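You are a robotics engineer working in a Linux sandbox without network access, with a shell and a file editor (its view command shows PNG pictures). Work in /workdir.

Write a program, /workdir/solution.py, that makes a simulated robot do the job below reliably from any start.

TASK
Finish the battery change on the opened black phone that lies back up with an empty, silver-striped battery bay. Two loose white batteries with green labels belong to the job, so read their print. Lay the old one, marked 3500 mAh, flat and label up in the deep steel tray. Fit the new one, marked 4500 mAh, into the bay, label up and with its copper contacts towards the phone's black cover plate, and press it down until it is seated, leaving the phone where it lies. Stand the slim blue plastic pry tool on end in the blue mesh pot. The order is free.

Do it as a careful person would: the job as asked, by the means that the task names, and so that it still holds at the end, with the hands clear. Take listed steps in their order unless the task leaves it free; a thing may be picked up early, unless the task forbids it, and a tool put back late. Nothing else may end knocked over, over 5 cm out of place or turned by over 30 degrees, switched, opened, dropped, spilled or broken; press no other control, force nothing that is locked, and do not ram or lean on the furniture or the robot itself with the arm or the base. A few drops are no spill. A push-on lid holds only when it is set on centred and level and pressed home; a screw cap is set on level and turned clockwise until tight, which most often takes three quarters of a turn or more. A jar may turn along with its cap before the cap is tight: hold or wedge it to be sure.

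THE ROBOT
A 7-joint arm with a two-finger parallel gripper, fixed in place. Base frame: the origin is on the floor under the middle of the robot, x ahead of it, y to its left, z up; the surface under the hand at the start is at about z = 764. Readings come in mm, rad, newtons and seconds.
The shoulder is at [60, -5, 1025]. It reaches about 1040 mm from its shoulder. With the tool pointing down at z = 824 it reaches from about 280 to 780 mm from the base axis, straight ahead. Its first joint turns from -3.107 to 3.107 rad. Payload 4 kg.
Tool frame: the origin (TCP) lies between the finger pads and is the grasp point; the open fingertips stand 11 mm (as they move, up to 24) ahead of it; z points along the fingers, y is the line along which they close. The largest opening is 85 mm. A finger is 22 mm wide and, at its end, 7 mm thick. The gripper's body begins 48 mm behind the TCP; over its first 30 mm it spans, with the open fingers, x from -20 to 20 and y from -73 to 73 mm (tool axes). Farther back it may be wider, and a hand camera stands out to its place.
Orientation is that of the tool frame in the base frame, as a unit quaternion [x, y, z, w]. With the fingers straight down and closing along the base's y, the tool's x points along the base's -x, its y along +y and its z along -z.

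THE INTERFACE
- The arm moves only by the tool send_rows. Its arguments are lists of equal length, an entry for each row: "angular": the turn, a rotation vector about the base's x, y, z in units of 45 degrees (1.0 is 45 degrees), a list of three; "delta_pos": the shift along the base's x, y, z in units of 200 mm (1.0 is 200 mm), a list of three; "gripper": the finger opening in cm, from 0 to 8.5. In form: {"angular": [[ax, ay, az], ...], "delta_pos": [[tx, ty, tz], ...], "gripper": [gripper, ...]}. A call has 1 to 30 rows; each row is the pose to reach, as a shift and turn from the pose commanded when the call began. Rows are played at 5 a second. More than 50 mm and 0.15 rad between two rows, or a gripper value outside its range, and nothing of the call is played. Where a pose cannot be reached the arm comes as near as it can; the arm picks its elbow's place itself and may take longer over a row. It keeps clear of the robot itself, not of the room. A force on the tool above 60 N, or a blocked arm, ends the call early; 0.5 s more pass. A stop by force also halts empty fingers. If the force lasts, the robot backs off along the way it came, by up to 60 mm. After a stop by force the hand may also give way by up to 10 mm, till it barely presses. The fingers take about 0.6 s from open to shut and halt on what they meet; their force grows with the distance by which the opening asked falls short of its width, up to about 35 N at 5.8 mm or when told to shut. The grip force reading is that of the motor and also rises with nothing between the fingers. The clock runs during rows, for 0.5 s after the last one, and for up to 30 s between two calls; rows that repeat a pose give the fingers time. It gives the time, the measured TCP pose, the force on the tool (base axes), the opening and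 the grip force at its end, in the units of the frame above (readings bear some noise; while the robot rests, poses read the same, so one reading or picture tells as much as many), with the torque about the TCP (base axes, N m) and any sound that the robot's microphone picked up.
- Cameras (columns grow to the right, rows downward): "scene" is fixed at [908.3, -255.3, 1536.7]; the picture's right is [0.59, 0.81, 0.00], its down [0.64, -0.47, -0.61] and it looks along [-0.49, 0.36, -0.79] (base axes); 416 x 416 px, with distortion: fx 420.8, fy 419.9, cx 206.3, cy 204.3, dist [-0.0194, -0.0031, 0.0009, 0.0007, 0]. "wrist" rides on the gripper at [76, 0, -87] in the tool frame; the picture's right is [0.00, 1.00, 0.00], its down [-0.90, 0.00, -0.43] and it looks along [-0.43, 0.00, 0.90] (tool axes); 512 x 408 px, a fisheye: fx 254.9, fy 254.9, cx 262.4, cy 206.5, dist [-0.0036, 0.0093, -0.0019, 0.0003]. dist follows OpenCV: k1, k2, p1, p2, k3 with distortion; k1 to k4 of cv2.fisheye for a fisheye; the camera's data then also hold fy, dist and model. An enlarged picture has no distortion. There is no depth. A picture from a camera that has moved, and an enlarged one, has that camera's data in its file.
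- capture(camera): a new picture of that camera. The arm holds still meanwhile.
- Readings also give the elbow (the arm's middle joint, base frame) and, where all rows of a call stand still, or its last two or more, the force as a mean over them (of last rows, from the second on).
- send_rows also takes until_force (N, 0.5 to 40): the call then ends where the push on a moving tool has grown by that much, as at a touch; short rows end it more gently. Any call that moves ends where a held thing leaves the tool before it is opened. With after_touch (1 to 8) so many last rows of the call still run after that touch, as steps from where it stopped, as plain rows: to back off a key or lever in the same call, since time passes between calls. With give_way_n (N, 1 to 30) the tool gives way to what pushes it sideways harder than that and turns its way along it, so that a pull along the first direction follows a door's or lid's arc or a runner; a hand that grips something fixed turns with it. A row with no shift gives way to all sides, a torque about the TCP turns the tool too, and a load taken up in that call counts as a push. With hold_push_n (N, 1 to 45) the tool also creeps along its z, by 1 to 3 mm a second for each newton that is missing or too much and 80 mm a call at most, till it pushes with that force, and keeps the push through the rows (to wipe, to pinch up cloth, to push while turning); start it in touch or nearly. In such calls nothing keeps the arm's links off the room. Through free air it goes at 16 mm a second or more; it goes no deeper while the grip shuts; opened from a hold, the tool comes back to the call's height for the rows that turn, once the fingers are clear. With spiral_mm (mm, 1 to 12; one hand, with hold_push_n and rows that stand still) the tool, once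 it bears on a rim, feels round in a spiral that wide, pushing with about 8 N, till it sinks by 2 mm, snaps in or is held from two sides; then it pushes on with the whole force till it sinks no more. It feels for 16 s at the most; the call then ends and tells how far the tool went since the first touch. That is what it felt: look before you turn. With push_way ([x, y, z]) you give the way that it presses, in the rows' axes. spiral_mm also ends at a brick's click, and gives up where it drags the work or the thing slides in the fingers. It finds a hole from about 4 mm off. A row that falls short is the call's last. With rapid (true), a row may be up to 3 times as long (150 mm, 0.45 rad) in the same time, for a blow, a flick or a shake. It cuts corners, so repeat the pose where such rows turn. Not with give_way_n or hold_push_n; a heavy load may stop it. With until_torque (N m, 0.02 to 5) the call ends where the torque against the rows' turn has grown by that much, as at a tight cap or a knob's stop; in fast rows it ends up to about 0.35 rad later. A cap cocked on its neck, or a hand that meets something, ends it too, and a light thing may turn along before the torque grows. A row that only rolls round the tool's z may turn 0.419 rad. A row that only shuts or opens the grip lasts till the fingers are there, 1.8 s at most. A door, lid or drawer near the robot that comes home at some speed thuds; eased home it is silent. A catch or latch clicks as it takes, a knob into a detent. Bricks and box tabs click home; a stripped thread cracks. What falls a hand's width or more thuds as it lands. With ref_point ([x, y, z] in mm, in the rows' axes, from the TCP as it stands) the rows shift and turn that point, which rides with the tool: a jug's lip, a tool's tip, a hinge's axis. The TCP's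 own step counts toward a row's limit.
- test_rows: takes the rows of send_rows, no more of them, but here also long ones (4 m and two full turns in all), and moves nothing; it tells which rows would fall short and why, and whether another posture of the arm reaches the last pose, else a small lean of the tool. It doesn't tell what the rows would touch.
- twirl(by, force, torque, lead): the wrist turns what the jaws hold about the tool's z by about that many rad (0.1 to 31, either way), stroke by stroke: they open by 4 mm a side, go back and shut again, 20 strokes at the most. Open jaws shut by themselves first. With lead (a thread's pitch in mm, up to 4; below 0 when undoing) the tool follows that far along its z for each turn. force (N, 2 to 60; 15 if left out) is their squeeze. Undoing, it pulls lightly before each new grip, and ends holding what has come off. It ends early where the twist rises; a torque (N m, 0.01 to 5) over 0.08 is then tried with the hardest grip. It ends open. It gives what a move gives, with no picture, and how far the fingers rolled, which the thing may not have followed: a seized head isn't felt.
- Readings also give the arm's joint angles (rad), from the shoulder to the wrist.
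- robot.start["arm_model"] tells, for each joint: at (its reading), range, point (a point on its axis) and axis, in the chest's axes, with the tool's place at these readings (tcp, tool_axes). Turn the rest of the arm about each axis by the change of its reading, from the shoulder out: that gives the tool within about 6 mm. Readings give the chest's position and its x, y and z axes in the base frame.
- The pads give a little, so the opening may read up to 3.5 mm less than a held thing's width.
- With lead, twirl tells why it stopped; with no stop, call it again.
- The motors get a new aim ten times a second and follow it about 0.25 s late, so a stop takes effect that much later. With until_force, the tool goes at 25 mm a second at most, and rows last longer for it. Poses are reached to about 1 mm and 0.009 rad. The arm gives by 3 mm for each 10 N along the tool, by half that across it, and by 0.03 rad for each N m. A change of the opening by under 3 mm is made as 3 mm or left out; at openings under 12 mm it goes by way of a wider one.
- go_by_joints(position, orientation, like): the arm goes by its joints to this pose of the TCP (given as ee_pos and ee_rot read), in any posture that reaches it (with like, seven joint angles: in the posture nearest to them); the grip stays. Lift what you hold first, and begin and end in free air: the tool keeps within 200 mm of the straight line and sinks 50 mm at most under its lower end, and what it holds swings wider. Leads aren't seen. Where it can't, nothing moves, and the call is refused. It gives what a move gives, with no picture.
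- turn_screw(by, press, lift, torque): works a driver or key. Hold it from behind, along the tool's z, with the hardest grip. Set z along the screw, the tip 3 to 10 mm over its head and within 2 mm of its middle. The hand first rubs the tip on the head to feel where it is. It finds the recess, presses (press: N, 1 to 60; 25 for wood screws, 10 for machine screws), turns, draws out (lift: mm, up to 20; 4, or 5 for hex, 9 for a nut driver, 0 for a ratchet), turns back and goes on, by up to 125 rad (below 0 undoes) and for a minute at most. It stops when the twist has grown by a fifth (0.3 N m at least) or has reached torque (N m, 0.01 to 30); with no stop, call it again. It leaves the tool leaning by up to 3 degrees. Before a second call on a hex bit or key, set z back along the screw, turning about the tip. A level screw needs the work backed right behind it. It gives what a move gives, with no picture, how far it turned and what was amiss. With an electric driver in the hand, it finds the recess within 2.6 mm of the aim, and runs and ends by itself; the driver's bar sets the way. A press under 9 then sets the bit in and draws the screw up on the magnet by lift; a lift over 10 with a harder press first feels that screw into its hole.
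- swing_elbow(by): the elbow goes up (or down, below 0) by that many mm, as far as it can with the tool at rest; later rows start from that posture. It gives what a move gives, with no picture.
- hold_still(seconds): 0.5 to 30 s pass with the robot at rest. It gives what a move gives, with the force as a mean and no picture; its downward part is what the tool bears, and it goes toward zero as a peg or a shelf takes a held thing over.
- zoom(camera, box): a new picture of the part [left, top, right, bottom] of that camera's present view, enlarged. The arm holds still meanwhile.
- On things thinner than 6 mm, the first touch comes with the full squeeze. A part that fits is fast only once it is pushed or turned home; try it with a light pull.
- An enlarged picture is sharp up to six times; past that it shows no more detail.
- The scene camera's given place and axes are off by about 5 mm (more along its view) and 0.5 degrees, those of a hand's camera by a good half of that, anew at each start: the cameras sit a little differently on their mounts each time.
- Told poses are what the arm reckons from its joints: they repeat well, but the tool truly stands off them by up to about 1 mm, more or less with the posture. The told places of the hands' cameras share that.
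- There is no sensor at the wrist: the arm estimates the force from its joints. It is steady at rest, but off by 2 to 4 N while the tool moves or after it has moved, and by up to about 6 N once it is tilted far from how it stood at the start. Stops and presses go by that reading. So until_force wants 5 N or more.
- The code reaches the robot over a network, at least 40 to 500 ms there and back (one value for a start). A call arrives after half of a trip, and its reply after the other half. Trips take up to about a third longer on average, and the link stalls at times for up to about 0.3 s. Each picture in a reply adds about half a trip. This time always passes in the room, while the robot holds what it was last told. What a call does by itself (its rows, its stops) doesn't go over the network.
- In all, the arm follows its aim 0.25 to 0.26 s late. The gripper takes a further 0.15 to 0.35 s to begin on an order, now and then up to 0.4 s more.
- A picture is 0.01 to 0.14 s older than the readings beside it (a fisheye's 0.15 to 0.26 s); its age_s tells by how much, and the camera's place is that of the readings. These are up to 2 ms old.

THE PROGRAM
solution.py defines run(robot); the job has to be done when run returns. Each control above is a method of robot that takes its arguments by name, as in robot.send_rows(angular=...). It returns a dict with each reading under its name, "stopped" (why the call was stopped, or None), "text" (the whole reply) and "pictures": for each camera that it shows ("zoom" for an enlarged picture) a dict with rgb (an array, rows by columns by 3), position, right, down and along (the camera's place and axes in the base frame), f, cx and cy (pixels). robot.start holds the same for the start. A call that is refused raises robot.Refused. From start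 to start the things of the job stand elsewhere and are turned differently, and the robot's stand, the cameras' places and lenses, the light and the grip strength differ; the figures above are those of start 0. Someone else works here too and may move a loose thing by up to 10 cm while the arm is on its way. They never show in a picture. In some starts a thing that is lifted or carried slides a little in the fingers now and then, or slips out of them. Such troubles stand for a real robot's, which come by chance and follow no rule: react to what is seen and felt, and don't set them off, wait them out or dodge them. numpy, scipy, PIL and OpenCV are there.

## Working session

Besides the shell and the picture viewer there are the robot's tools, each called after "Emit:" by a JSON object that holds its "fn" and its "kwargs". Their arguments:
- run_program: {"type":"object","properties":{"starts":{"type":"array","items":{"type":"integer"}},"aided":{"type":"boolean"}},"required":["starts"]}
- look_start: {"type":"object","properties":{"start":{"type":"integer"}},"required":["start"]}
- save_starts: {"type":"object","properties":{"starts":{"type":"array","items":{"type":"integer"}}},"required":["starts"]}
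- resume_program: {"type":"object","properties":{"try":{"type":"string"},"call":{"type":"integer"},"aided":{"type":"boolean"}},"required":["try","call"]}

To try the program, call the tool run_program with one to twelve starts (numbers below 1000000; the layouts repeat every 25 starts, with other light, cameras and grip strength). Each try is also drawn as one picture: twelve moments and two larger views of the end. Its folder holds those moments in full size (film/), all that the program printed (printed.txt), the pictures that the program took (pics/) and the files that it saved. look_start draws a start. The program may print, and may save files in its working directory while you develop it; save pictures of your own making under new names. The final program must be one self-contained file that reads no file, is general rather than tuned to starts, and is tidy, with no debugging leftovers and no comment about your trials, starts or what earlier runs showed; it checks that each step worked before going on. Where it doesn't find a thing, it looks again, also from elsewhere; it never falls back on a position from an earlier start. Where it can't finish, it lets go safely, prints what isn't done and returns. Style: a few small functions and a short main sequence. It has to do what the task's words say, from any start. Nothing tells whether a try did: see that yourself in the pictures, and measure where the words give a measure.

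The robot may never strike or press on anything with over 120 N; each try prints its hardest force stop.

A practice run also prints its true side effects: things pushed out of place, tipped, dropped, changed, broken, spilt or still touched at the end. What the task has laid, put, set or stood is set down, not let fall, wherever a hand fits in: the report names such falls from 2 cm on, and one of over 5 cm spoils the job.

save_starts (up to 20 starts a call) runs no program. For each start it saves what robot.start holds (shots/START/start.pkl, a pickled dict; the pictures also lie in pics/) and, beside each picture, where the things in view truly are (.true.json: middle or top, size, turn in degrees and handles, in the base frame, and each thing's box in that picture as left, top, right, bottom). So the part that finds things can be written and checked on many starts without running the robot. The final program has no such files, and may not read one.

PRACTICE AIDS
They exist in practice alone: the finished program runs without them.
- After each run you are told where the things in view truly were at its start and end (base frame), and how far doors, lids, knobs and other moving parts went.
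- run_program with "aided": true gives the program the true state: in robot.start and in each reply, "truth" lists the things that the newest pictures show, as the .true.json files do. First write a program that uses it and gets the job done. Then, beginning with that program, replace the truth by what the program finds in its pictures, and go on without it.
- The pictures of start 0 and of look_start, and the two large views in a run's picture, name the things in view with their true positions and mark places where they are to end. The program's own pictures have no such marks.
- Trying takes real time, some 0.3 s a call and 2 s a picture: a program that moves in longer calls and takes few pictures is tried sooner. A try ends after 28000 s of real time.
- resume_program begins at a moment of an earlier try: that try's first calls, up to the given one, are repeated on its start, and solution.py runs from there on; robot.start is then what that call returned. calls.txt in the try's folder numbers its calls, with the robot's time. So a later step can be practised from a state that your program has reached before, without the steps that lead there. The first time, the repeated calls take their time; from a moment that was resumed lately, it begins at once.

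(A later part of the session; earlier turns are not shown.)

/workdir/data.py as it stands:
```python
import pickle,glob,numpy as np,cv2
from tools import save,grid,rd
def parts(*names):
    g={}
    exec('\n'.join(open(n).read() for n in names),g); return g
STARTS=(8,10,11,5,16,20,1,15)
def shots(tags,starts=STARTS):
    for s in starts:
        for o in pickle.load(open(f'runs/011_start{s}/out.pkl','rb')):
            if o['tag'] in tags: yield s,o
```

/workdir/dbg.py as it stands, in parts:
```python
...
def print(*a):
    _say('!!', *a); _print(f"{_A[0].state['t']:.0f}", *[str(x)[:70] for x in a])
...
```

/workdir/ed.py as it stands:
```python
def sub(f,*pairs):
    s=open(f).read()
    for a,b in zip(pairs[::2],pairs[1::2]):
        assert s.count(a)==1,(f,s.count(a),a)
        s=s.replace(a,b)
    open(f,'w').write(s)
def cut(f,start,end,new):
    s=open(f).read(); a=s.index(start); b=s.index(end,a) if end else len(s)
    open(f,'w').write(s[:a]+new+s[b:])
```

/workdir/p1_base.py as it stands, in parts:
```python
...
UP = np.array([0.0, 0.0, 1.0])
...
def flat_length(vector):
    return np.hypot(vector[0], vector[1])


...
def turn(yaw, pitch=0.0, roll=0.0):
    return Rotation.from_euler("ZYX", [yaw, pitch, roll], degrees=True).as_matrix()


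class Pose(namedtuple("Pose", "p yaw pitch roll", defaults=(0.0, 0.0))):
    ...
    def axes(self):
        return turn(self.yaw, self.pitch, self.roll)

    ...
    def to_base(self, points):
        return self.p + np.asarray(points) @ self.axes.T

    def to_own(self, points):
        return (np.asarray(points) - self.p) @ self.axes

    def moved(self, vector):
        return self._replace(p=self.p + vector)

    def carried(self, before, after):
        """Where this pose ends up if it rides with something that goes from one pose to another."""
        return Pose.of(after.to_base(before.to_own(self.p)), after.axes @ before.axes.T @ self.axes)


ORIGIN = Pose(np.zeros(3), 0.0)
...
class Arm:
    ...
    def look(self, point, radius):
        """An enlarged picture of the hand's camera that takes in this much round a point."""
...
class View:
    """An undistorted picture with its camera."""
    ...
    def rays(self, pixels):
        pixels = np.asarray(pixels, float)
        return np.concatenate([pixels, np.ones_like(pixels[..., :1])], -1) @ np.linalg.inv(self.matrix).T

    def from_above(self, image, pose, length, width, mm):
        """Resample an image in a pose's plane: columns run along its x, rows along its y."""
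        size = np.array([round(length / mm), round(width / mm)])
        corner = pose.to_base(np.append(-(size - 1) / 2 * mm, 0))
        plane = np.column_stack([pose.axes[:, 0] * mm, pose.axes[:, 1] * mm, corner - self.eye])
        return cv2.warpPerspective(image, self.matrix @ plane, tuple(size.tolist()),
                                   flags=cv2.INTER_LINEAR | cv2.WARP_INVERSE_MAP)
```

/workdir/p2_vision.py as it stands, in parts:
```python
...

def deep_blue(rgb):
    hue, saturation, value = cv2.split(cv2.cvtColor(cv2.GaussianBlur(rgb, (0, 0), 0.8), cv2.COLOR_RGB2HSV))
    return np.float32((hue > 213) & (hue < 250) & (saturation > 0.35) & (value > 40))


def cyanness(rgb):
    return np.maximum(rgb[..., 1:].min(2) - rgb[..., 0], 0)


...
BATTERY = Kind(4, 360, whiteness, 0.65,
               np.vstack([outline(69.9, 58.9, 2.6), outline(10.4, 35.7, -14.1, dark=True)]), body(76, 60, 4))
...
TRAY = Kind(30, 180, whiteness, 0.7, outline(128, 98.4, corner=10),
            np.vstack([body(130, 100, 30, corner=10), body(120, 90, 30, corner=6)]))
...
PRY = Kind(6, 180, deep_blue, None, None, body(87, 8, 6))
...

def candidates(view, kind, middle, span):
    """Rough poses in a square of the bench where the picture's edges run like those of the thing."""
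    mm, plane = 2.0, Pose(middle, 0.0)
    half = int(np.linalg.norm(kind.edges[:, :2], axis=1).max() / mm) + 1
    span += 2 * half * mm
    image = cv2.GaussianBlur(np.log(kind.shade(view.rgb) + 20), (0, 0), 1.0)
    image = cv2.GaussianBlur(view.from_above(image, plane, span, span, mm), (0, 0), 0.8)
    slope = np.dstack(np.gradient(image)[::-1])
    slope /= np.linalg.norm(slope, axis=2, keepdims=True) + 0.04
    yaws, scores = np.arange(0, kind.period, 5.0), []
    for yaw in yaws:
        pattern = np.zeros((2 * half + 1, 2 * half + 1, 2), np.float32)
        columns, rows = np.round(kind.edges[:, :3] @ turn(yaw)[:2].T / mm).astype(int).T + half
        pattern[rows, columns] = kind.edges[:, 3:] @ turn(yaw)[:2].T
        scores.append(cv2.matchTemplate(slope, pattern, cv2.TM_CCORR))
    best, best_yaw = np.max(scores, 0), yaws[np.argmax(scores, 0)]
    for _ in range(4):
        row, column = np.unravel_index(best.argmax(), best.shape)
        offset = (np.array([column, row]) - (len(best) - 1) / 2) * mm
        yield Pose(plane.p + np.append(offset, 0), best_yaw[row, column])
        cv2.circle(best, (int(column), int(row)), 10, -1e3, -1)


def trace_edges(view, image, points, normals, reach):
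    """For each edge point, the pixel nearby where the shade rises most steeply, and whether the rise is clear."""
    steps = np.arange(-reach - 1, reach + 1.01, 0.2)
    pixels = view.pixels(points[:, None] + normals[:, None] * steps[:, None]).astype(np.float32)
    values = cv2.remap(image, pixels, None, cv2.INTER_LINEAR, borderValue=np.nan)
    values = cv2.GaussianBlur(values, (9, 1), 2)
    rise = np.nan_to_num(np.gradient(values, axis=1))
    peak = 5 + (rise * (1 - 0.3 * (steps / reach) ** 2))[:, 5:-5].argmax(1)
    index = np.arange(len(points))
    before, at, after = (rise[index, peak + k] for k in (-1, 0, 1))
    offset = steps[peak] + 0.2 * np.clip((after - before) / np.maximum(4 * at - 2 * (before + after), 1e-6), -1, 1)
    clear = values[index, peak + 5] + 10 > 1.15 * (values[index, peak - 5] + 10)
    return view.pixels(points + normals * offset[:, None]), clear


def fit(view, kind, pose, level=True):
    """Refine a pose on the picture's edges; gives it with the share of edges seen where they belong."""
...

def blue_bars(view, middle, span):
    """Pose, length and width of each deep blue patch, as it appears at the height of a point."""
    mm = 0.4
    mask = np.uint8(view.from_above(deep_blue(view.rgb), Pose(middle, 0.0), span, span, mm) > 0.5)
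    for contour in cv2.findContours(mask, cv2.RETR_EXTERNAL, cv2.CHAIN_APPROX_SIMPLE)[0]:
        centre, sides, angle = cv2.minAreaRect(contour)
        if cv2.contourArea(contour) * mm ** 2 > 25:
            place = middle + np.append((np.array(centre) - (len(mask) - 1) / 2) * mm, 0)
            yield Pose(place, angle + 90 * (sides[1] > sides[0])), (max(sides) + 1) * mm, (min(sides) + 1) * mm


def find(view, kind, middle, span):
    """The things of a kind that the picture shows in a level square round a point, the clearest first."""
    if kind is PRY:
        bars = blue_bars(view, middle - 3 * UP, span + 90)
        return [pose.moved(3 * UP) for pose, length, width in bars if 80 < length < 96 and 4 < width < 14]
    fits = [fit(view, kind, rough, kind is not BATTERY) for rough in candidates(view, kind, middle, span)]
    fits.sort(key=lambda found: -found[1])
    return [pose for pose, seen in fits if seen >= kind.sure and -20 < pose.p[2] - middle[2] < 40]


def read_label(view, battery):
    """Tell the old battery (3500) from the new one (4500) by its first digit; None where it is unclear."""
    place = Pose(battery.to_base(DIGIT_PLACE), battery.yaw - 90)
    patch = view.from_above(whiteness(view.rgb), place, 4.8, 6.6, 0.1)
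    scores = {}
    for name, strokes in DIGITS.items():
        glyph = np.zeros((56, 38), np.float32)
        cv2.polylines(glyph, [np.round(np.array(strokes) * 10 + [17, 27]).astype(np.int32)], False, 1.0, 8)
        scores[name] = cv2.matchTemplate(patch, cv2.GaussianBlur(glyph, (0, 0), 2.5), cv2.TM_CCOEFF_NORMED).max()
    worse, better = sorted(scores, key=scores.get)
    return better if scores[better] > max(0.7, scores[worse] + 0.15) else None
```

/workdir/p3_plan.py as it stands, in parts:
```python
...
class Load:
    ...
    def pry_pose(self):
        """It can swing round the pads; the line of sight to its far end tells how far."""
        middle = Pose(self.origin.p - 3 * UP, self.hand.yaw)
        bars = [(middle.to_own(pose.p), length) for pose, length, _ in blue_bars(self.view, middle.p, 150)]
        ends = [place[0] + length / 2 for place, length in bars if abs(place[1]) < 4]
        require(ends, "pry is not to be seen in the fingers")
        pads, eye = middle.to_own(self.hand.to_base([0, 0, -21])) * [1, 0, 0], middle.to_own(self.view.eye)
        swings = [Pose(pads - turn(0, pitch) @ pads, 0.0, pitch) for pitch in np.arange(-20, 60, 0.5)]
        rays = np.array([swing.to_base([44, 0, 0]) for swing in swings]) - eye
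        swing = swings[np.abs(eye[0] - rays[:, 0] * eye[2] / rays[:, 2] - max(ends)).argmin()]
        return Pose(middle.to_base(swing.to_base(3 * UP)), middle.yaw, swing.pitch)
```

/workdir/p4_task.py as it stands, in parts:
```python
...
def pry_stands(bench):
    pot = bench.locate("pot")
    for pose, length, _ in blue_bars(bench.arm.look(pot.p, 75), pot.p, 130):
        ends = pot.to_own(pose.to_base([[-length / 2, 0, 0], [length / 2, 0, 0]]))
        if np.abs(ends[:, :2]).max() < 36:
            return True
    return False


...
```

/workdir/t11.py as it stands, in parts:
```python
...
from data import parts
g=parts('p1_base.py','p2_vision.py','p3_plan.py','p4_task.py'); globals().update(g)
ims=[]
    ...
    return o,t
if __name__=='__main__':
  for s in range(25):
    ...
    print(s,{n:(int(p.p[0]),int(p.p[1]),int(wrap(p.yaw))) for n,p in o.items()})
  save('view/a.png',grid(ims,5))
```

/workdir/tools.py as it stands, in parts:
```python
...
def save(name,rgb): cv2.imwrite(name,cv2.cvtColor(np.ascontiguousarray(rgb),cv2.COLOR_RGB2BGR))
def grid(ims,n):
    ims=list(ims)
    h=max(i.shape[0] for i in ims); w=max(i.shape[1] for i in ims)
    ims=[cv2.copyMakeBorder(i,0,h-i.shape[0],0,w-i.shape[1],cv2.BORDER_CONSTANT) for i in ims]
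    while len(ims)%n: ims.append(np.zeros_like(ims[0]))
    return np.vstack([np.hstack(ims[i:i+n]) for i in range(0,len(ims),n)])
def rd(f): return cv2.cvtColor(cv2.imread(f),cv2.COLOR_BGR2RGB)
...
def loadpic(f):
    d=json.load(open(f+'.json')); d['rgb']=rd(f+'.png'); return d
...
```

```bash
cd /workdir && sed -n '1,200p' runs/015_start1/log.txt | cut -c1-170 | awk '$1<300 || $1=="!!"' | head -90; echo; grep -A14 "locate old" runs/015_start6/log.txt | cut -c1-170 | head -18
```

```text
13 locate phone -> [644.4 174.8 776.5] 209.9 0.0 -0.0 
16 confirm phone -> [645.5 175.  774.8] 209.9 0.0 -0.0 
19 confirm phone -> [645.4 171.4 776.2] 210.0 -0.0 0.0 
23 confirm phone -> [642.4 167.8 775. ] 210.0 -0.0 -0.0 
23 calibrate -> True [4.2 1.7 2.3]
28 locate new -> [711.4 124.1 769.5] 45.0 -0.8 0.6 
28 new_is_in_bay -> False [-36.   76.2  -3.2] -165.0 -0.8 0.6
28 choose_grip new 3 -> [697.2 110.  782.8] -135.0 0.0 0.0 open 66 
36 confirm new -> [711.3 123.5 767.8] 45.0 -0.3 -0.1 
43 touch 15 [0. 0. 1.] -> True hand [698.6 109.4 783.9] -135.4 -0.2 0.2 w 66.5 F [-1.4 -0.9  2.1] 
46 set_opening 0 -> None hand [699.5 108.8 785.6] -135.4 -0.0 0.1 w 60.0 F [ 0.4 -1.6  6.3] 
49 measure -> None in hand [-19.9  -0.6 -17.5] -179.5 -0.5 -0.2 w 60.0
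56 carry [599.8 148.9 806.4] 29.5 -0.5 -0.2 -> None 
56 confirm phone -> [641.7 172.3 771.6] 209.9 0.0 -0.0 
59 carry [658.5 182.5 805.2] 29.4 -0.5 -0.2 -> None 
59 measure -> None in hand [-19.9  -0.6 -17.5] -179.6 -0.5 -0.2 w 60.0
65 touch 30 -> True hand [657.8 181.9 792.4] 29.1 -0.6 0.2 w 60.0 F [-1.7  1.8  2.5] 
67 set_opening 65.5 -> None hand [657.7 181.8 792.4] 29.1 -0.6 0.2 w 66.0 F [-1.4  1.7  1.9] 
72 locate new -> [642.6 172.7 773.6] 209.0 -0.1 -0.3 
72 new_is_in_bay -> True [-0.9  0.1  0.1] -0.9 -0.1 -0.3
77 confirm new -> [642.7 173.  772.4] 208.9 -0.4 0.0 
80 set_opening 0 -> None hand [622.6 166.7 828.7] 14.9 -0.2 0.4 w 0.0 F [ 1.1 -0.7  3.2] 
83 touch 18 -> True hand [641.9 172.2 797.3] 15.1 -0.1 -0.5 w 0.0 F [-1.1 -0.4  3. ] snap
86 press_home -> None hand [641.6 172.7 893.9] 15.1 -0.1 -0.5 w 0.0 F [-1.2  0.   0.8] snap
88 locate new -> [641.8 172.6 772.7] 209.0 0.0 -0.4 
88 new_is_in_bay -> True [-0.5 -0.1 -0.7] -0.9 0.0 -0.4
92 locate old -> [580.1 296.4 766.5] 45.0 -0.4 0.8 
92 choose_grip old 3 -> [580.1 296.4 779. ] -135.0 0.0 0.0 open 68 
101 confirm old -> [580.  296.3 765.1] 45.0 -0.4 0.0 
107 touch 15 [0. 0. 1.] -> True hand [580.6 295.7 780.2] -135.0 -0.1 -0.0 w 69.1 F [-0.7 -1.1  1.3] snap
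110 set_opening 0 -> None hand [581.7 295.6 782.8] -135.2 0.1 0.0 w 60.0 F [-0.6 -2.5  7.1] snap
114 measure -> None in hand [  0.2  -0.1 -17.8] 179.9 -0.3 0.2 w 60.0
!! trouble: stopped in row 6: the held thing left the tool
120 set_opening 0 -> None hand [472.1 249.9 825. ] -129.6 -0.5 -0.1 w 0.0 F [ 1.3 -0.1  2.2] snap
130 locate old -> [512.1 275.7 800.8] 48.2 12.2 -9.5 
130 choose_grip old 3 -> [505.7 271.7 814.9] -131.8 -12.2 9.5 open 68 
!! trouble: old is not where it was
142 set_opening 68.5 -> None hand [505.3 279.9 844.2] -131.9 -12.2 9.8 w 68.9 F [-0.7 -0.   3.3] snap
153 locate old -> [509.2 276.1 785.1] 50.4 24.3 -1.1 
153 choose_grip old 3 -> [506.4 273.2 800.6] -129.6 -24.3 1.1 open 68 
164 confirm old -> [508.6 276.  781.6] 50.5 25.0 -0.6 
168 touch 15 [0.2 0.3 0.9] -> False hand [504.2 271.  789.7] -129.6 -25.2 0.9 w 68.9 F [-2.3 -0.5  1.1] snap
170 set_opening 0 -> None hand [504.2 271.  789.9] -129.6 -25.2 0.9 w 59.5 F [-2.1 -0.5  1.2] snap
174 measure -> None in hand [-9.5 -0.  -4.9] -180.0 0.1 0.7 w 59.5
179 carry [429.9 225.3 816. ] -128.4 0.1 0.7 -> None 
!! trouble: tray is not where it was
184 carry [504.2 271.  804.9] -129.6 -25.2 0.9 -> None 
186 touch 30 -> True hand [503.3 270.9 792.1] -129.7 -25.3 0.9 w 59.5 F [0.  0.3 3. ] snap
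188 set_opening 68.5 -> None hand [503.2 270.8 792. ] -129.7 -25.3 0.9 w 68.4 F [0.2 0.5 2.1] snap
200 locate old -> [508.2 275.9 785.3] 51.8 25.2 -0.1 
200 choose_grip old 3 -> [505.9 273.  800.9] -128.2 -25.2 0.1 open 68 
210 confirm old -> [508.  275.9 781.8] 51.7 25.4 -0.1 
217 touch 15 [0.3 0.3 0.9] -> False hand [503.8 270.4 789.7] -128.3 -25.6 0.1 w 68.4 F [-1.3  1.1  0.6] snap
219 set_opening 0 -> None hand [503.9 270.7 790.1] -128.4 -25.6 0.5 w 59.5 F [-1.4  0.6  1.4] snap
223 measure -> None in hand [-9.6 -0.2 -4.8] -180.0 -0.3 -0.1 w 59.5
228 carry [430.  225.1 816.5] -128.4 -0.3 -0.1 -> None 
228 confirm tray -> [421.  235.7 796. ] 51.9 -0.0 -0.0 
235 carry [428.6 230.  814.8] -38.1 -0.3 -0.1 -> None 
235 measure -> None in hand [-9.4 -0.3 -4.6] -180.0 -0.1 -0.1 w 59.5
239 touch 30 -> True hand [428.7 230.5 787. ] -38.1 -0.1 0.0 w 59.5 F [ 0.7 -0.7  0.2] snap
241 set_opening 68.5 -> None hand [428.8 230.6 787. ] -38.1 -0.1 0.0 w 66.7 F [ 1.  -0.2 -0.1] snap
!! trouble: old is not to be seen
294 set_opening 68.5 -> None hand [ 571.5  101.2 1113.5] 10.0 -14.9 -0.1 w 66.7 F [-0.6 -1.8  0.1] snap
!! trouble: old is not to be seen
!! trouble: old is not to be seen
!! trouble: old is not to be seen
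!! trouble: old is not to be seen
!! trouble: old is not to be seen
!! trouble: old is not to be seen
!! trouble: old is not to be seen
!! trouble: old is not to be seen
!! not done: the old battery does not lie in the tray

102 locate old -> [614.1 332.8 766.4] 44.8 -0.2 0.7 
102 choose_grip old 3 -> [614.1 332.8 778.9] -135.2 0.0 0.0 open 68 
112 confirm old -> [614.6 332.6 766. ] 44.8 -0.4 0.3 
119 touch 15 [0. 0. 1.] -> True hand [614.6 333.  780.4] -135.0 -0.4 0.1 w 69.2 F [ 2.2 -0.1  1.1] snap
122 set_opening 0 -> None hand [615.2 333.8 783.1] -135.3 0.1 0.0 w 59.9 F [0.7 0.4 6.7] snap
127 measure -> None in hand [  1.   -0.1 -17.3] -180.0 -0.4 0.3 w 59.9
136 carry [455.1 272.4 834.6] 27.6 -0.4 0.3 -> None 
136 confirm tray -> [441.8 275.3 806.1] 207.5 -0.0 -0.0 
144 carry [442.3 274.3 837.4] 117.5 -0.4 0.3 -> None 
144 measure -> None in hand [  0.8   0.1 -17.4] -179.8 -1.1 1.0 w 59.9
152 touch 30 -> True hand [442.5 274.8 806.7] 117.4 -1.3 1.0 w 59.9 F [-0.3  0.   1.5] snap
154 set_opening 68.5 -> None hand [442.6 274.8 806.8] 117.4 -1.3 1.0 w 68.9 F [0.2 0.1 0.6] snap
161 locate old -> [440.  275.3 770.5] 296.6 -0.4 -0.6 
167 locate pot -> [727.4  -6.4 850.2] 44.9 -0.0 0.0 
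171 locate pry -> [681.1  38.9 773. ] 61.9 0.0 0.0 
171 choose_grip pry 7 -> None 
171 choose_grip pry 3.5 -> [698.4  71.3 793.6] -118.1 -24.0 0.0 open 15 
182 confirm pry -> [680.8  38.3 773. ] 61.9 0.0 0.0 
```

View /workdir/runs/015_start1/film.png

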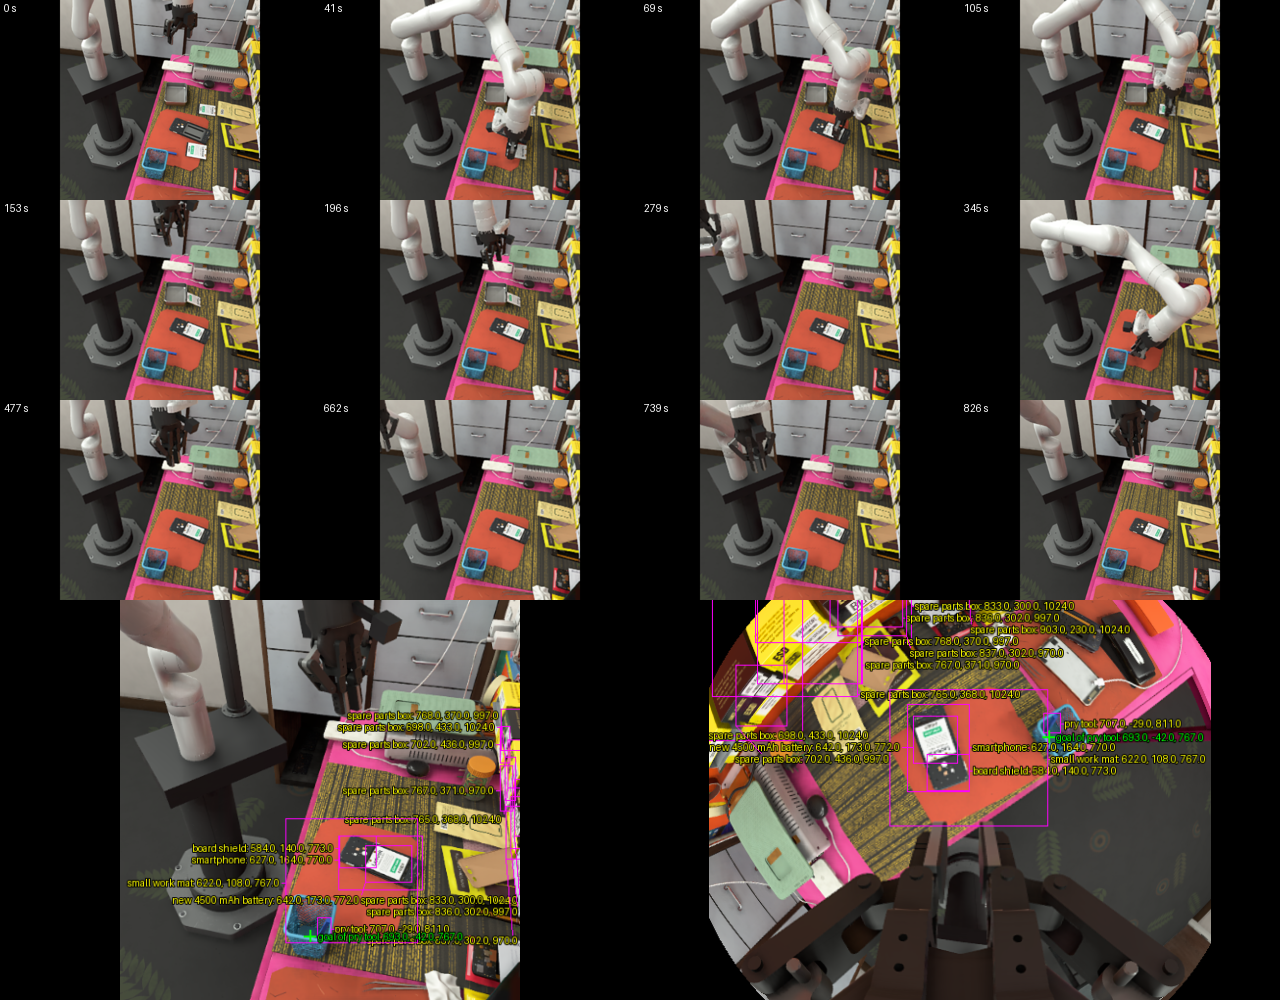

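```bash
cd /workdir && for s in 1 4 6; do echo start $s; grep -n "zoom" runs/015_start$s/calls.txt | awk '{print $1,$2,$3,$4,$5}' | sed -n '14,36p' | tr '\n' ';'; echo; done; head -5 runs/015_start1/calls.txt | cut -c1-200; grep "confirm tray" runs/015_start4/log.txt
```

```text
start 1
34:34 56.6 s zoom ;36:36 58.7 s zoom ;45:45 72.6 s zoom ;46:46 73.1 s zoom ;49:49 77.5 s zoom ;56:56 88.3 s zoom ;57:57 88.8 s zoom ;59:59 91.8 s zoom ;60:60 92.3 s zoom ;64:64 101.1 s zoom ;71:71 110.6 s zoom ;74:74 114.5 s zoom ;80:80 126.8 s zoom ;82:82 130.5 s zoom ;83:83 131.6 s zoom ;87:87 140.9 s zoom ;91:91 149.6 s zoom ;93:93 153.4 s zoom ;94:94 154.8 s zoom ;98:98 163.7 s zoom ;102:102 169.8 s zoom ;105:105 173.7 s zoom ;109:109 178.6 s zoom ;
start 4
22:22 35.8 s zoom ;26:26 44.7 s zoom ;33:33 56.6 s zoom ;36:36 60.7 s zoom ;40:40 70.4 s zoom ;42:42 72.7 s zoom ;51:51 87.4 s zoom ;52:52 87.9 s zoom ;55:55 92.5 s zoom ;62:62 104.3 s zoom ;63:63 104.9 s zoom ;65:65 107.9 s zoom ;66:66 108.5 s zoom ;70:70 117.5 s zoom ;77:77 127.4 s zoom ;80:80 131.5 s zoom ;84:84 138.5 s zoom ;86:86 140.4 s zoom ;96:96 157.5 s zoom ;97:97 158.1 s zoom ;99:99 162.8 s zoom ;100:100 164.6 s zoom ;102:102 166.8 s zoom ;
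start 6
33:33 62.4 s zoom ;35:35 64.8 s zoom ;44:44 80.2 s zoom ;45:45 80.8 s zoom ;48:48 85.7 s zoom ;55:55 97.6 s zoom ;56:56 98.3 s zoom ;57:57 98.6 s zoom ;59:59 102.1 s zoom ;60:60 102.8 s zoom ;64:64 112.2 s zoom ;71:71 122.6 s zoom ;74:74 127.0 s zoom ;78:78 136.4 s zoom ;82:82 143.7 s zoom ;92:92 161.4 s zoom ;93:93 162.1 s zoom ;95:95 166.8 s zoom ;96:96 168.8 s zoom ;98:98 170.8 s zoom ;102:102 181.7 s zoom ;109:109 192.4 s zoom ;112:112 196.7 s zoom ;
1 1.6 s send_rows
2 7.1 s send_rows
3 7.2 s zoom
4 8.5 s zoom
5 8.7 s zoom
138 confirm tray -> [494.7 268.4 791.4] 45.1 -0.0 0.0 
```

```bash
cd /workdir && cat > pm.py <<'EOF'
import sys,glob
from tools import *
# usage: pm.py 015_start1:82,87 015_start4:84
ims=[]
for a in sys.argv[1:]:
    d,ns=a.split(':')
    for n in ns.split(','):
        f=glob.glob(f'runs/{d}/pics/{int(n):03d}_zoom.png')[0]
        ims.append(cv2.putText(cv2.resize(rd(f),(400,400),interpolation=cv2.INTER_AREA),d[-9:]+':'+n,(4,16),0,0.55,(255,255,0),2))
save('view/a.png',grid(ims,min(4,len(ims))))
EOF
python pm.py 015_start1:80,82,87,93,109 015_start4:84 015_start6:78,92; ls runs/015_start1/pics | head -8; cat runs/015_start1/pics/082_zoom.json
```

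```text
000_scene.json
000_scene.png
000_wrist.json
000_wrist.png
004_zoom.json
004_zoom.png
005_zoom.json
005_zoom.pngTraceback (most recent call last):
  File "/workdir/pm.py", line 8, in <module>
    f=glob.glob(f'runs/{d}/pics/{int(n):03d}_zoom.png')[0]
      ~~~~~~~~~~~~~~~~~~~~~~~~~~~~~~~~~~~~~~~~~~~~~~~~~^^^
IndexError: list index out of range
cat: runs/015_start1/pics/082_zoom.json: No such file or directory
```

```bash
cd /workdir && ls runs/015_start1/pics | grep zoom.png | tr '\n' ' ' | cut -c1-900; echo; grep -c zoom runs/015_start1/calls.txt; ls runs/015_start1/pics | grep -c zoom.png;  cat runs/015_start1/pics/004_zoom.json; ls runs/015_start1/pics | sed -n '20,40p' | tr '\n' ' '
```

```text
004_zoom.png 005_zoom.png 006_zoom.png 007_zoom.png 010_zoom.png 012_zoom.png 015_zoom.png 017_zoom.png 020_zoom.png 021_zoom.png 026_zoom.png 034_zoom.png 038_zoom.png 042_zoom.png 044_zoom.png 055_zoom.png 056_zoom.png 060_zoom.png 069_zoom.png 070_zoom.png 073_zoom.png 074_zoom.png 079_zoom.png 087_zoom.png 091_zoom.png 099_zoom.png 101_zoom.png 102_zoom.png 107_zoom.png 112_zoom.png 115_zoom.png 116_zoom.png 121_zoom.png 125_zoom.png 129_zoom.png 133_zoom.png 144_zoom.png 146_zoom.png 147_zoom.png 152_zoom.png 158_zoom.png 162_zoom.png 166_zoom.png 171_zoom.png 180_zoom.png 182_zoom.png 184_zoom.png 187_zoom.png 189_zoom.png 191_zoom.png 194_zoom.png 196_zoom.png 198_zoom.png 203_zoom.png 205_zoom.png 206_zoom.png 208_zoom.png 211_zoom.png 213_zoom.png 215_zoom.png 218_zoom.png 220_zoom.png 224_zoom.png 231_zoom.png 234_zoom.png 241_zoom.png 249_zoom.png 253_zoom.png 259_zoom.png 262

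147
147
{"position": [528.0, 192.9, 1216.3], "right": [0.3438, -0.9391, 0.0018], "down": [-0.9237, -0.3378, 0.1805], "along": [-0.1689, -0.0637, -0.9835], "f": 250.6, "cx": 256.8, "cy": 343.8, "age_s": 0.245}017_zoom.png 020_zoom.json 020_zoom.png 021_zoom.json 021_zoom.png 026_zoom.json 026_zoom.png 034_zoom.json 034_zoom.png 038_zoom.json 038_zoom.png 042_zoom.json 042_zoom.png 044_zoom.json 044_zoom.png 055_zoom.json 055_zoom.png 056_zoom.json 056_zoom.png 060_zoom.json 060_zoom.png 
```

```bash
cd /workdir && cat > pm.py <<'EOF'
import sys,glob
from tools import *
# usage: pm.py 015_start1:82,87 015_start4:84   (robot times; nearest zoom)   or  015_start1:100-140
def zooms(d):
    ts=[float(l.split()[1]) for l in open(f'runs/{d}/calls.txt') if l.split()[-1]=='zoom']
    fs=sorted(glob.glob(f'runs/{d}/pics/*_zoom.png'),key=lambda f:int(f.split('/')[-1].split('_')[0]))
    return list(zip(ts,fs))
def pic_at(d,t): return loadpic(min(zooms(d),key=lambda z:abs(z[0]-t))[1][:-4])
if __name__=='__main__':
    sel=[]
    for a in sys.argv[1:]:
        d,ns=a.split(':'); z=zooms(d)
        for n in ns.split(','):
            if '-' in n: lo,hi=map(float,n.split('-')); sel+=[(d,*q) for q in z if lo<=q[0]<=hi]
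            else: sel.append((d,*min(z,key=lambda q:abs(q[0]-float(n)))))
    size=400 if len(sel)<=8 else 260
    ims=[cv2.putText(cv2.resize(rd(f),(size,size),interpolation=cv2.INTER_AREA),f"{d.split('start')[1]}:{t:.1f}",(4,16),0,0.55,(255,255,0),2) for d,t,f in sel]
    save('view/a.png',grid(ims,min(4 if size==400 else 6,len(ims))))
EOF
python pm.py 015_start1:126.8,130.5,140.9,153.4,178.6,228 015_start4:138.5 015_start6:136.4
```

```text
(no output)
```

View /workdir/view/a.png

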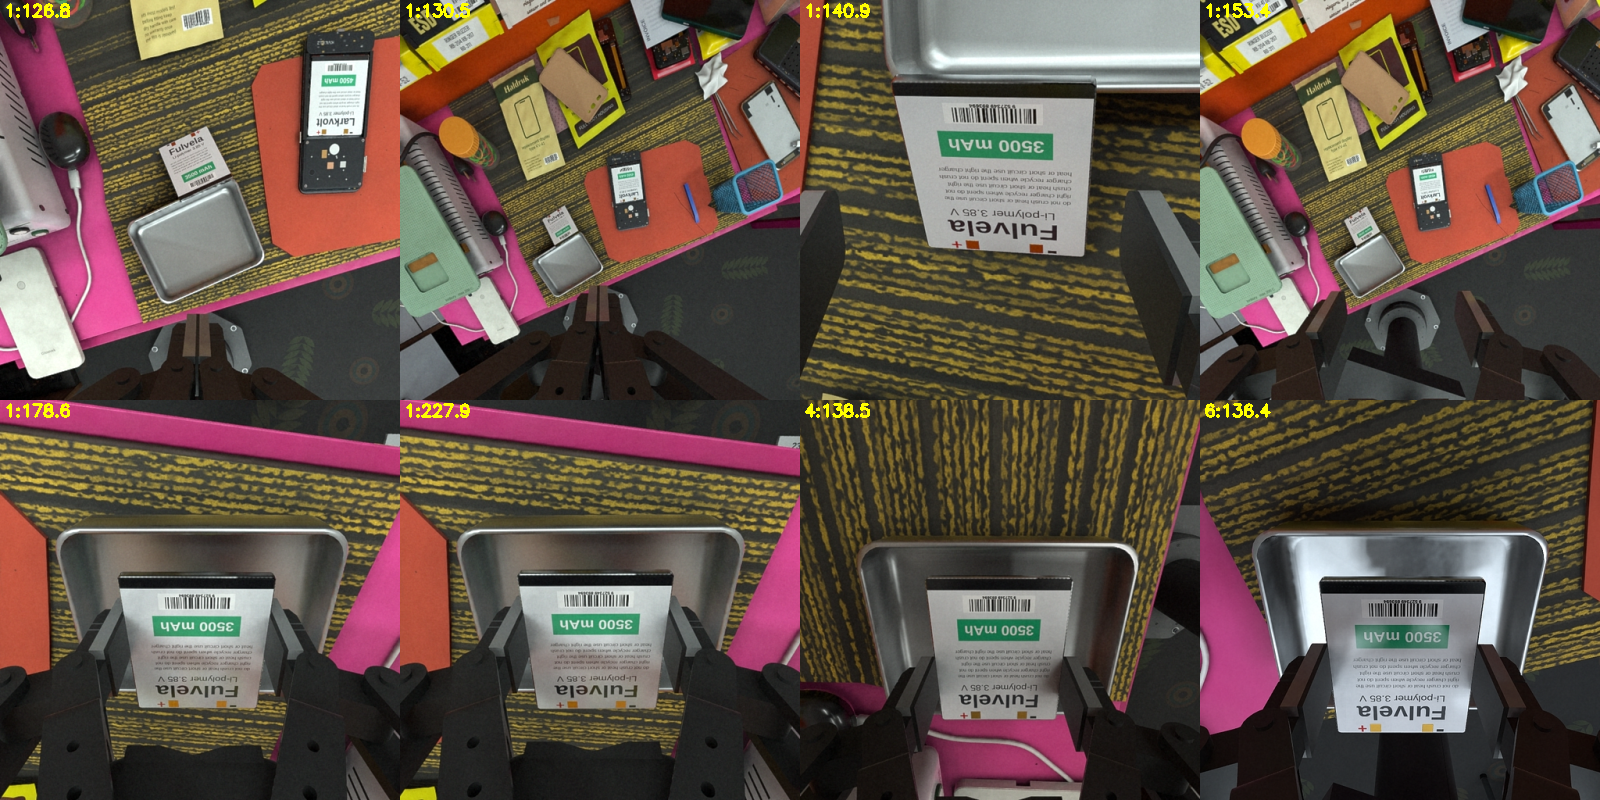

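```bash
cd /workdir && python - <<'EOF'
from ed import *
cut('p2_vision.py','def candidates(','def trace_edges','''def candidates(view, kind, plane, span):
    """Scores and rough poses in a square of a plane where the picture's edges run like those of the thing."""
    mm = 2.0
    half = int(np.linalg.norm(kind.edges[:, :2], axis=1).max() / mm) + 1
    span += 2 * half * mm
    image = cv2.GaussianBlur(np.log(kind.shade(view.rgb) + 20), (0, 0), 1.0)
    image = cv2.GaussianBlur(view.from_above(image, plane, span, span, mm), (0, 0), 0.8)
    slope = np.dstack(np.gradient(image)[::-1])
    slope /= np.linalg.norm(slope, axis=2, keepdims=True) + 0.04
    yaws, scores = np.arange(0, kind.period, 5.0), []
    for yaw in yaws:
        pattern = np.zeros((2 * half + 1, 2 * half + 1, 2), np.float32)
        columns, rows = np.round(kind.edges[:, :3] @ turn(yaw)[:2].T / mm).astype(int).T + half
        pattern[rows, columns] = kind.edges[:, 3:] @ turn(yaw)[:2].T
        scores.append(cv2.matchTemplate(slope, pattern, cv2.TM_CCORR))
    best, best_yaw = np.max(scores, 0), yaws[np.argmax(scores, 0)]
    for _ in range(4):
        row, column = np.unravel_index(best.argmax(), best.shape)
        offset = (np.array([column, row]) - (len(best) - 1) / 2) * mm
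        yield Pose(np.append(offset, 0), best_yaw[row, column]).carried(ORIGIN, plane)
        cv2.circle(best, (int(column), int(row)), 10, -1e3, -1)


''')
sub('p2_vision.py','candidates(view, kind, middle, span)]','candidates(view, kind, Pose(middle, 0.0), span)]','Scores and rough poses','Rough poses')
EOF
cat > t14.py <<'EOF'
from pm import *
from data import parts
import time
globals().update(parts('p1_base.py','p2_vision.py'))
np.set_printoptions(suppress=True,precision=1)
def green_labels(view):
    h,s,v=cv2.split(cv2.cvtColor(cv2.GaussianBlur(view.rgb,(0,0),0.8),cv2.COLOR_RGB2HSV))
    mask=np.uint8((h>130)&(h<175)&(s>0.3)&(v>50))
    mask=cv2.morphologyEx(mask,cv2.MORPH_CLOSE,np.ones((3,3),np.uint8))
    out=[]
    for c in cv2.findContours(mask,cv2.RETR_EXTERNAL,cv2.CHAIN_APPROX_SIMPLE)[0]:
        px=c[:,0].astype(float); rays=np.c_[px,np.ones(len(px))]@np.linalg.inv(view.matrix).T
        P=view.eye+rays*((778-view.eye[2])/rays[:,2:])
        (x,y),sides,a=cv2.minAreaRect(P[:,:2].astype(np.float32))
        if 15<max(sides)<50 and 3<min(sides)<20: out.append((Pose(np.array([x,y,778]),a+90*(sides[1]>sides[0])),sides))
    return out
for t in 126.8,130.5,140.9,149.6,153.4,91.8,5,13:
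    v=View(pic_at('015_start1',t))
    print(t,[(p.p[:2].round(),round(p.yaw),np.round(s)) for p,s in green_labels(v)])
    for p,s in green_labels(v):
        t0=time.time(); fs=[]
        for side in 90,-90:
            for pitch,roll in [(0,0),(25,0),(-25,0),(0,25),(0,-25),(45,0),(-45,0),(0,45),(0,-45)]:
                lab=Pose(p.p,p.yaw+side,pitch,roll)
                fs.append((*fit(v,BATTERY,lab.moved(lab.axes@[14.1,0,0]),False),pitch,roll))
        fs.sort(key=lambda f:-f[1])
        print('    ',[(f[0].p,np.round(f[0][1:]),round(f[1],2),f[2:]) for f in fs[:2]],round(time.time()-t0,1))
EOF
python t14.py 2>&1 | sed 's/array//g; s/np.float64//g'
```

```text
126.8 [(([507., 272.]), 141, ([ 8., 37.])), (([654., 183.]), 118, ([10., 35.]))]
     [(([511.3, 279.3, 785.5]), ([51., 25., -0.]), (1.0), (25, 0)), (([507.8, 275.2, 804.2]), ([ 51., -55.,  -0.]), (0.68), (-45, 0))] 0.7
     [(([642.5, 176.2, 776.8]), ([209.,   0.,  -0.]), (1.0), (0, 0)), (([642.5, 176.2, 776.8]), ([209.,   0.,  -0.]), (1.0), (25, 0))] 0.7
130.5 [(([503., 272.]), 140, ([ 8., 35.])), (([656., 183.]), 119, ([10., 35.]))]
     [(([511.8, 278.8, 789.1]), ([51., 25., -1.]), (1.0), (0, 0)), (([511.7, 278.6, 789.2]), ([51., 26., -1.]), (0.99), (25, 0))] 0.6
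     [(([643.5, 176. , 778.8]), ([209.,   1.,  -0.]), (0.99), (0, 0)), (([643.7, 176. , 778.3]), ([209.,   1.,  -1.]), (0.99), (25, 0))] 0.7
140.9 [(([503., 264.]), 141, ([ 9., 40.]))]
     [(([507.7, 272.4, 785.1]), ([51., 25., -1.]), (1.0), (25, 0)), (([511.5, 278.2, 769.3]), ([ 48., -24.,  10.]), (0.58), (0, 25))] 0.7
149.6 [(([505., 270.]), 141, ([ 9., 37.])), (([654., 184.]), 118, ([10., 35.]))]
     [(([511.2, 279.5, 785.6]), ([51., 25., -0.]), (0.99), (25, 0)), (([510.8, 277.7, 801.8]), ([ 47., -35.,   8.]), (0.68), (-25, 0))] 0.7
     [(([643.2, 176.5, 776.1]), ([209.,  -0.,  -0.]), (1.0), (0, 0)), (([643.3, 176.5, 776.1]), ([209.,  -0.,  -0.]), (1.0), (25, 0))] 0.7
153.4 [(([503., 272.]), 141, ([ 8., 34.])), (([656., 183.]), 119, ([10., 33.]))]
     [(([511.7, 278.7, 788.5]), ([51., 25., -1.]), (1.0), (25, 0)), (([511.9, 279. , 788.3]), ([50., 24., -1.]), (0.98), (0, 0))] 0.6
     [(([643.6, 176. , 777.6]), ([209.,   3.,  -1.]), (1.0), (25, 0)), (([643.6, 176. , 777.5]), ([209.,   3.,  -0.]), (1.0), (-25, 0))] 0.6
91.8 [(([571., 289.]), 135, ([10., 35.])), (([656., 184.]), 119, ([10., 35.]))]
     [(([582.4, 299.5, 769.8]), ([45., -0.,  1.]), (1.0), (0, 0)), (([582.4, 299.5, 769.8]), ([45., -0.,  1.]), (1.0), (25, 0))] 0.6
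     [(([643.6, 177.2, 777.5]), ([209.,   0.,  -1.]), (1.0), (0, 0)), (([643.6, 177.2, 777.4]), ([209.,   0.,  -1.]), (1.0), (25, 0))] 0.7
5 [(([572., 287.]), 135, ([ 9., 33.])), (([701., 118.]), 136, ([ 9., 34.]))]
     [(([582.1, 297.8, 774. ]), ([45.,  1.,  1.]), (1.0), (0, 0)), (([582.1, 297.8, 774.2]), ([45.,  1.,  1.]), (1.0), (25, 0))] 0.6
     [(([712.1, 127.7, 776.2]), ([45.,  0.,  0.]), (1.0), (0, 0)), (([712.2, 127.7, 776.2]), ([45.,  0.,  0.]), (1.0), (-25, 0))] 0.5
13 [(([574., 285.]), 135, ([10., 34.])), (([702., 118.]), 135, ([10., 35.]))]
     [(([583. , 298.1, 769.9]), ([45., -0., -0.]), (1.0), (0, 0)), (([583. , 298.1, 769.9]), ([45., -0.,  0.]), (1.0), (25, 0))] 0.6
     [(([713.5, 126.9, 773.4]), ([45.,  0.,  1.]), (1.0), (0, 0)), (([713.6, 126.9, 773.4]), ([45.,  0.,  1.]), (1.0), (25, 0))] 0.6
```

```bash
cd /workdir && python - <<'EOF'
from ed import *
cut('p2_vision.py','def deep_blue','def cyanness','''def coloured(rgb, first_hue, last_hue):
    hue, saturation, value = cv2.split(cv2.cvtColor(cv2.GaussianBlur(rgb, (0, 0), 0.8), cv2.COLOR_RGB2HSV))
    return np.float32((hue > first_hue) & (hue < last_hue) & (saturation > 0.33) & (value > 30))


def deep_blue(rgb):
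    return coloured(rgb, 213, 250)


def green(rgb):
    return coloured(rgb, 130, 175)


''')
cut('p2_vision.py','def candidates(','    mm = 2.0','''def candidates(view, kind, middle, span):
    """Rough poses in a square of the bench where the picture's edges run like those of the thing."""
''')
sub('p2_vision.py','    mm = 2.0\n','    mm, plane = 2.0, Pose(middle, 0.0)\n',
'yield Pose(np.append(offset, 0), best_yaw[row, column]).carried(ORIGIN, plane)','yield Pose(middle + np.append(offset, 0), best_yaw[row, column])')
cut('p2_vision.py','def blue_bars(','def read_label','''def bars(view, colour, middle, span):
    """Pose, length and width of each patch of a colour, as it appears at the height of a point."""
    mm = 0.4
    mask = np.uint8(view.from_above(colour(view.rgb), Pose(middle, 0.0), span, span, mm) > 0.5)
    mask = cv2.morphologyEx(mask, cv2.MORPH_CLOSE, np.ones((7, 7), np.uint8))
    for contour in cv2.findContours(mask, cv2.RETR_EXTERNAL, cv2.CHAIN_APPROX_SIMPLE)[0]:
        centre, sides, angle = cv2.minAreaRect(contour)
        if cv2.contourArea(contour) * mm ** 2 > 25:
            place = middle + np.append((np.array(centre) - (len(mask) - 1) / 2) * mm, 0)
            yield Pose(place, angle + 90 * (sides[1] > sides[0])), (max(sides) + 1) * mm, (min(sides) + 1) * mm


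def fits_round_label(view, label):
    """Fit a battery round a green label, trying level and leaning poses until one matches well."""
    leans = [(0, 0)] + [lean for a in (25, -25, 45, -45) for lean in ((a, 0), (0, a))]
    for lean, side in product(leans, (90, -90)):
        guess = Pose(label.p, label.yaw + side, *lean)
        pose, seen = fit(view, BATTERY, guess._replace(p=guess.to_base([14.1, 0, 0])), level=False)
        yield pose, seen
        if seen > 0.9:
            break


def find(view, kind, middle, span):
    """The things of a kind that the picture shows in a level square round a point, the clearest first."""
    if kind is PRY:
        found = bars(view, deep_blue, middle - 3 * UP, span + 90)
        return [pose.moved(3 * UP) for pose, length, width in found if 80 < length < 96 and 4 < width < 14]
    fits = [fit(view, kind, rough, kind is not BATTERY) for rough in candidates(view, kind, middle, span)]
    if kind is BATTERY:
        labels = [pose for pose, length, width in bars(view, green, middle, span + 70) if 20 < length < 45 and width < 16]
        fits += [found for label in labels for found in fits_round_label(view, label)]
    poses = []
    for pose, seen in sorted(fits, key=lambda found: -found[1]):
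        if seen >= kind.sure and -20 < pose.p[2] - middle[2] < 40 and all(flat_length(pose.p - p.p) > 25 for p in poses):
            poses.append(pose)
    return poses


''')
sub('p3_plan.py','''        bars = [(middle.to_own(pose.p), length) for pose, length, _ in blue_bars(self.view, middle.p, 150)]
        ends = [place[0] + length / 2 for place, length in bars if abs(place[1]) < 4]
''','''        parts = [(middle.to_own(pose.p), length) for pose, length, _ in bars(self.view, deep_blue, middle.p, 150)]
        ends = [place[0] + length / 2 for place, length in parts if abs(place[1]) < 4]
''')
sub('p4_task.py','blue_bars(bench.arm.look(pot.p, 75), pot.p, 130)','bars(bench.arm.look(pot.p, 75), deep_blue, pot.p, 130)')
EOF
cat > t15.py <<'EOF'
from pm import *
from data import parts
import time
globals().update(parts('p1_base.py','p2_vision.py'))
np.set_printoptions(suppress=True,precision=1)
for d,t,p,yaw in (('015_start1',178.6,(435,234,794),142),('015_start1',228,(435,234,794),142),('015_start4',138.5,(495,269,794),45),('015_start6',136.4,(456,274,794),-62)):
    v=View(pic_at(d,t)); P=Pose(np.array(p,float),yaw)
    f=fit(v,TRAY,P); print(d,t,f[0].p,round(f[0].yaw),round(f[1],2),'|',[(g.p,round(g.yaw),round(s,2)) for g,s in (fit(v,TRAY,c) for c in candidates(v,TRAY,P.p,30))])
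for d,t,p,yaw in (('015_start1',114.5,(580,297,770),135),('015_start4',131.5,(651,297,770),135),('015_start6',127,(615,333,770),135),('015_start1',49,(712,125,770),135)):
    v=View(pic_at(d,t)); P=Pose(np.array(p,float),yaw)
    print('none',round(fit(v,TRAY,P)[1],2),[(round(g.yaw),round(s,2)) for g,s in (fit(v,TRAY,c) for c in candidates(v,TRAY,P.p,30))])
EOF
python t15.py | sed 's/array//g; s/np.float64//g'; grep -h "pry\|measure\|pot" runs/015_start4/log.txt runs/015_start6/log.txt | awk '$1>160' | cut -c1-150
```

```text
015_start1 178.6 [436.9 234.  793.9] 142 0.34 | [(([432.7, 228.8, 793.8]), 142, (0.59)), (([431.2, 247.3, 797.7]), 52, (0.64)), (([446.8, 237.2, 795.2]), 45, (0.44)), (([423.8, 221. , 794.1]), 11, (0.18))]
015_start1 228 [437.6 234.3 793.9] 142 0.33 | [(([433. , 228.6, 793.8]), 142, (0.59)), (([431.8, 246.7, 798.2]), 52, (0.64)), (([448.6, 237.7, 794.5]), 45, (0.43)), (([423.5, 222.4, 794.1]), 11, (0.22))]
015_start4 138.5 [495.1 268.  790.9] 45 0.69 | [(([495.1, 268. , 791. ]), 45, (0.69)), (([479.9, 283.3, 791.3]), 45, (0.49)), (([509.4, 281.3, 796.1]), 45, (0.58)), (([483.1, 255.1, 796. ]), 45, (0.51))]
015_start6 136.4 [457.7 274.4 797.7] -63 0.64 | [(([440.9, 270.3, 786.4]), 27, (0.54)), (([464.4, 261. , 796.2]), 117, (0.51)), (([469.1, 280.6, 793.9]), 28, (0.34)), (([445.3, 262.9, 792.3]), 35, (0.28))]
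none 0.21 [(149, (0.17)), (45, (0.34)), (79, (0.15)), (134, (0.25))]
none 0.08 [(129, (0.13)), (45, (0.36)), (73, (0.25)), (178, (0.15))]
none 0.22 [(44, (0.28)), (125, (0.09)), (45, (0.41)), (76, (0.18))]
none 0.2 [(45, (0.38)), (121, (0.17)), (45, (0.41)), (41, (0.2))]
163 locate pot -> [763.3 -41.9 849.4] 45.1 -0.0 0.0 
167 locate pry -> [691.7  72.1 773. ] 71.0 0.0 0.0 
167 choose_grip pry 7 -> None 
167 choose_grip pry 3.5 -> [691.7  72.1 791.2] 71.0 0.0 0.0 open 15 
174 confirm pry -> [692.1  73.2 773. ] 71.2 0.0 0.0 
187 measure -> None in hand [ -0.9   0.5 -18.1] -0.0 -7.0 0.2 w 7.7
192 measure -> None in hand [ -0.9   0.5 -18.1] -0.0 -7.0 0.2 w 7.7
206 locate pry -> [689.5  73.2 773. ] 45.6 0.0 0.0 
206 choose_grip pry 7 -> [662.1  45.3 793.5] 45.6 -30.0 0.0 open 17 
212 confirm pry -> [690.8  73.2 773. ] 45.5 0.0 0.0 
230 measure -> None in hand [ 23.1  -0.6 -37.1] 0.3 30.6 0.7 w 7.7
241 confirm pot -> [763.9 -41.9 850. ] 44.7 0.0 -0.0 
243 measure -> None in hand [ 23.1  -0.6 -37.1] 0.3 30.6 0.7 w 7.7
264 locate pot -> [763.3 -42.  849.2] 45.1 -0.0 0.0 
167 locate pot -> [727.4  -6.4 850.2] 44.9 -0.0 0.0 
171 locate pry -> [681.1  38.9 773. ] 61.9 0.0 0.0 
171 choose_grip pry 7 -> None 
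171 choose_grip pry 3.5 -> [698.4  71.3 793.6] -118.1 -24.0 0.0 open 15 
182 confirm pry -> [680.8  38.3 773. ] 61.9 0.0 0.0 
196 measure -> None in hand [ 25.5  -0.7 -34.5] -0.1 24.8 -0.2 w 7.6
208 measure -> None in hand [ 25.5  -0.7 -34.5] -0.1 24.8 -0.2 w 7.6
223 locate pry -> [698.7  75.4 773. ] 179.7 0.0 0.0 
223 choose_grip pry 7 -> [659.6  75.6 793.5] -0.3 -30.0 0.0 open 17 
228 confirm pry -> [699.9  75.4 773. ] 179.7 0.0 0.0 
243 measure -> None in hand [ 23.5   0.8 -37.6] -0.1 30.0 -0.3 w 7.6
251 confirm pot -> [728.3  -5.9 850. ] 44.5 0.0 0.0 
253 measure -> None in hand [ 23.6   0.8 -37.4] -0.1 29.5 -0.3 w 7.6
272 locate pot -> [727.5  -6.7 850.2] 44.7 -0.0 0.0 
```

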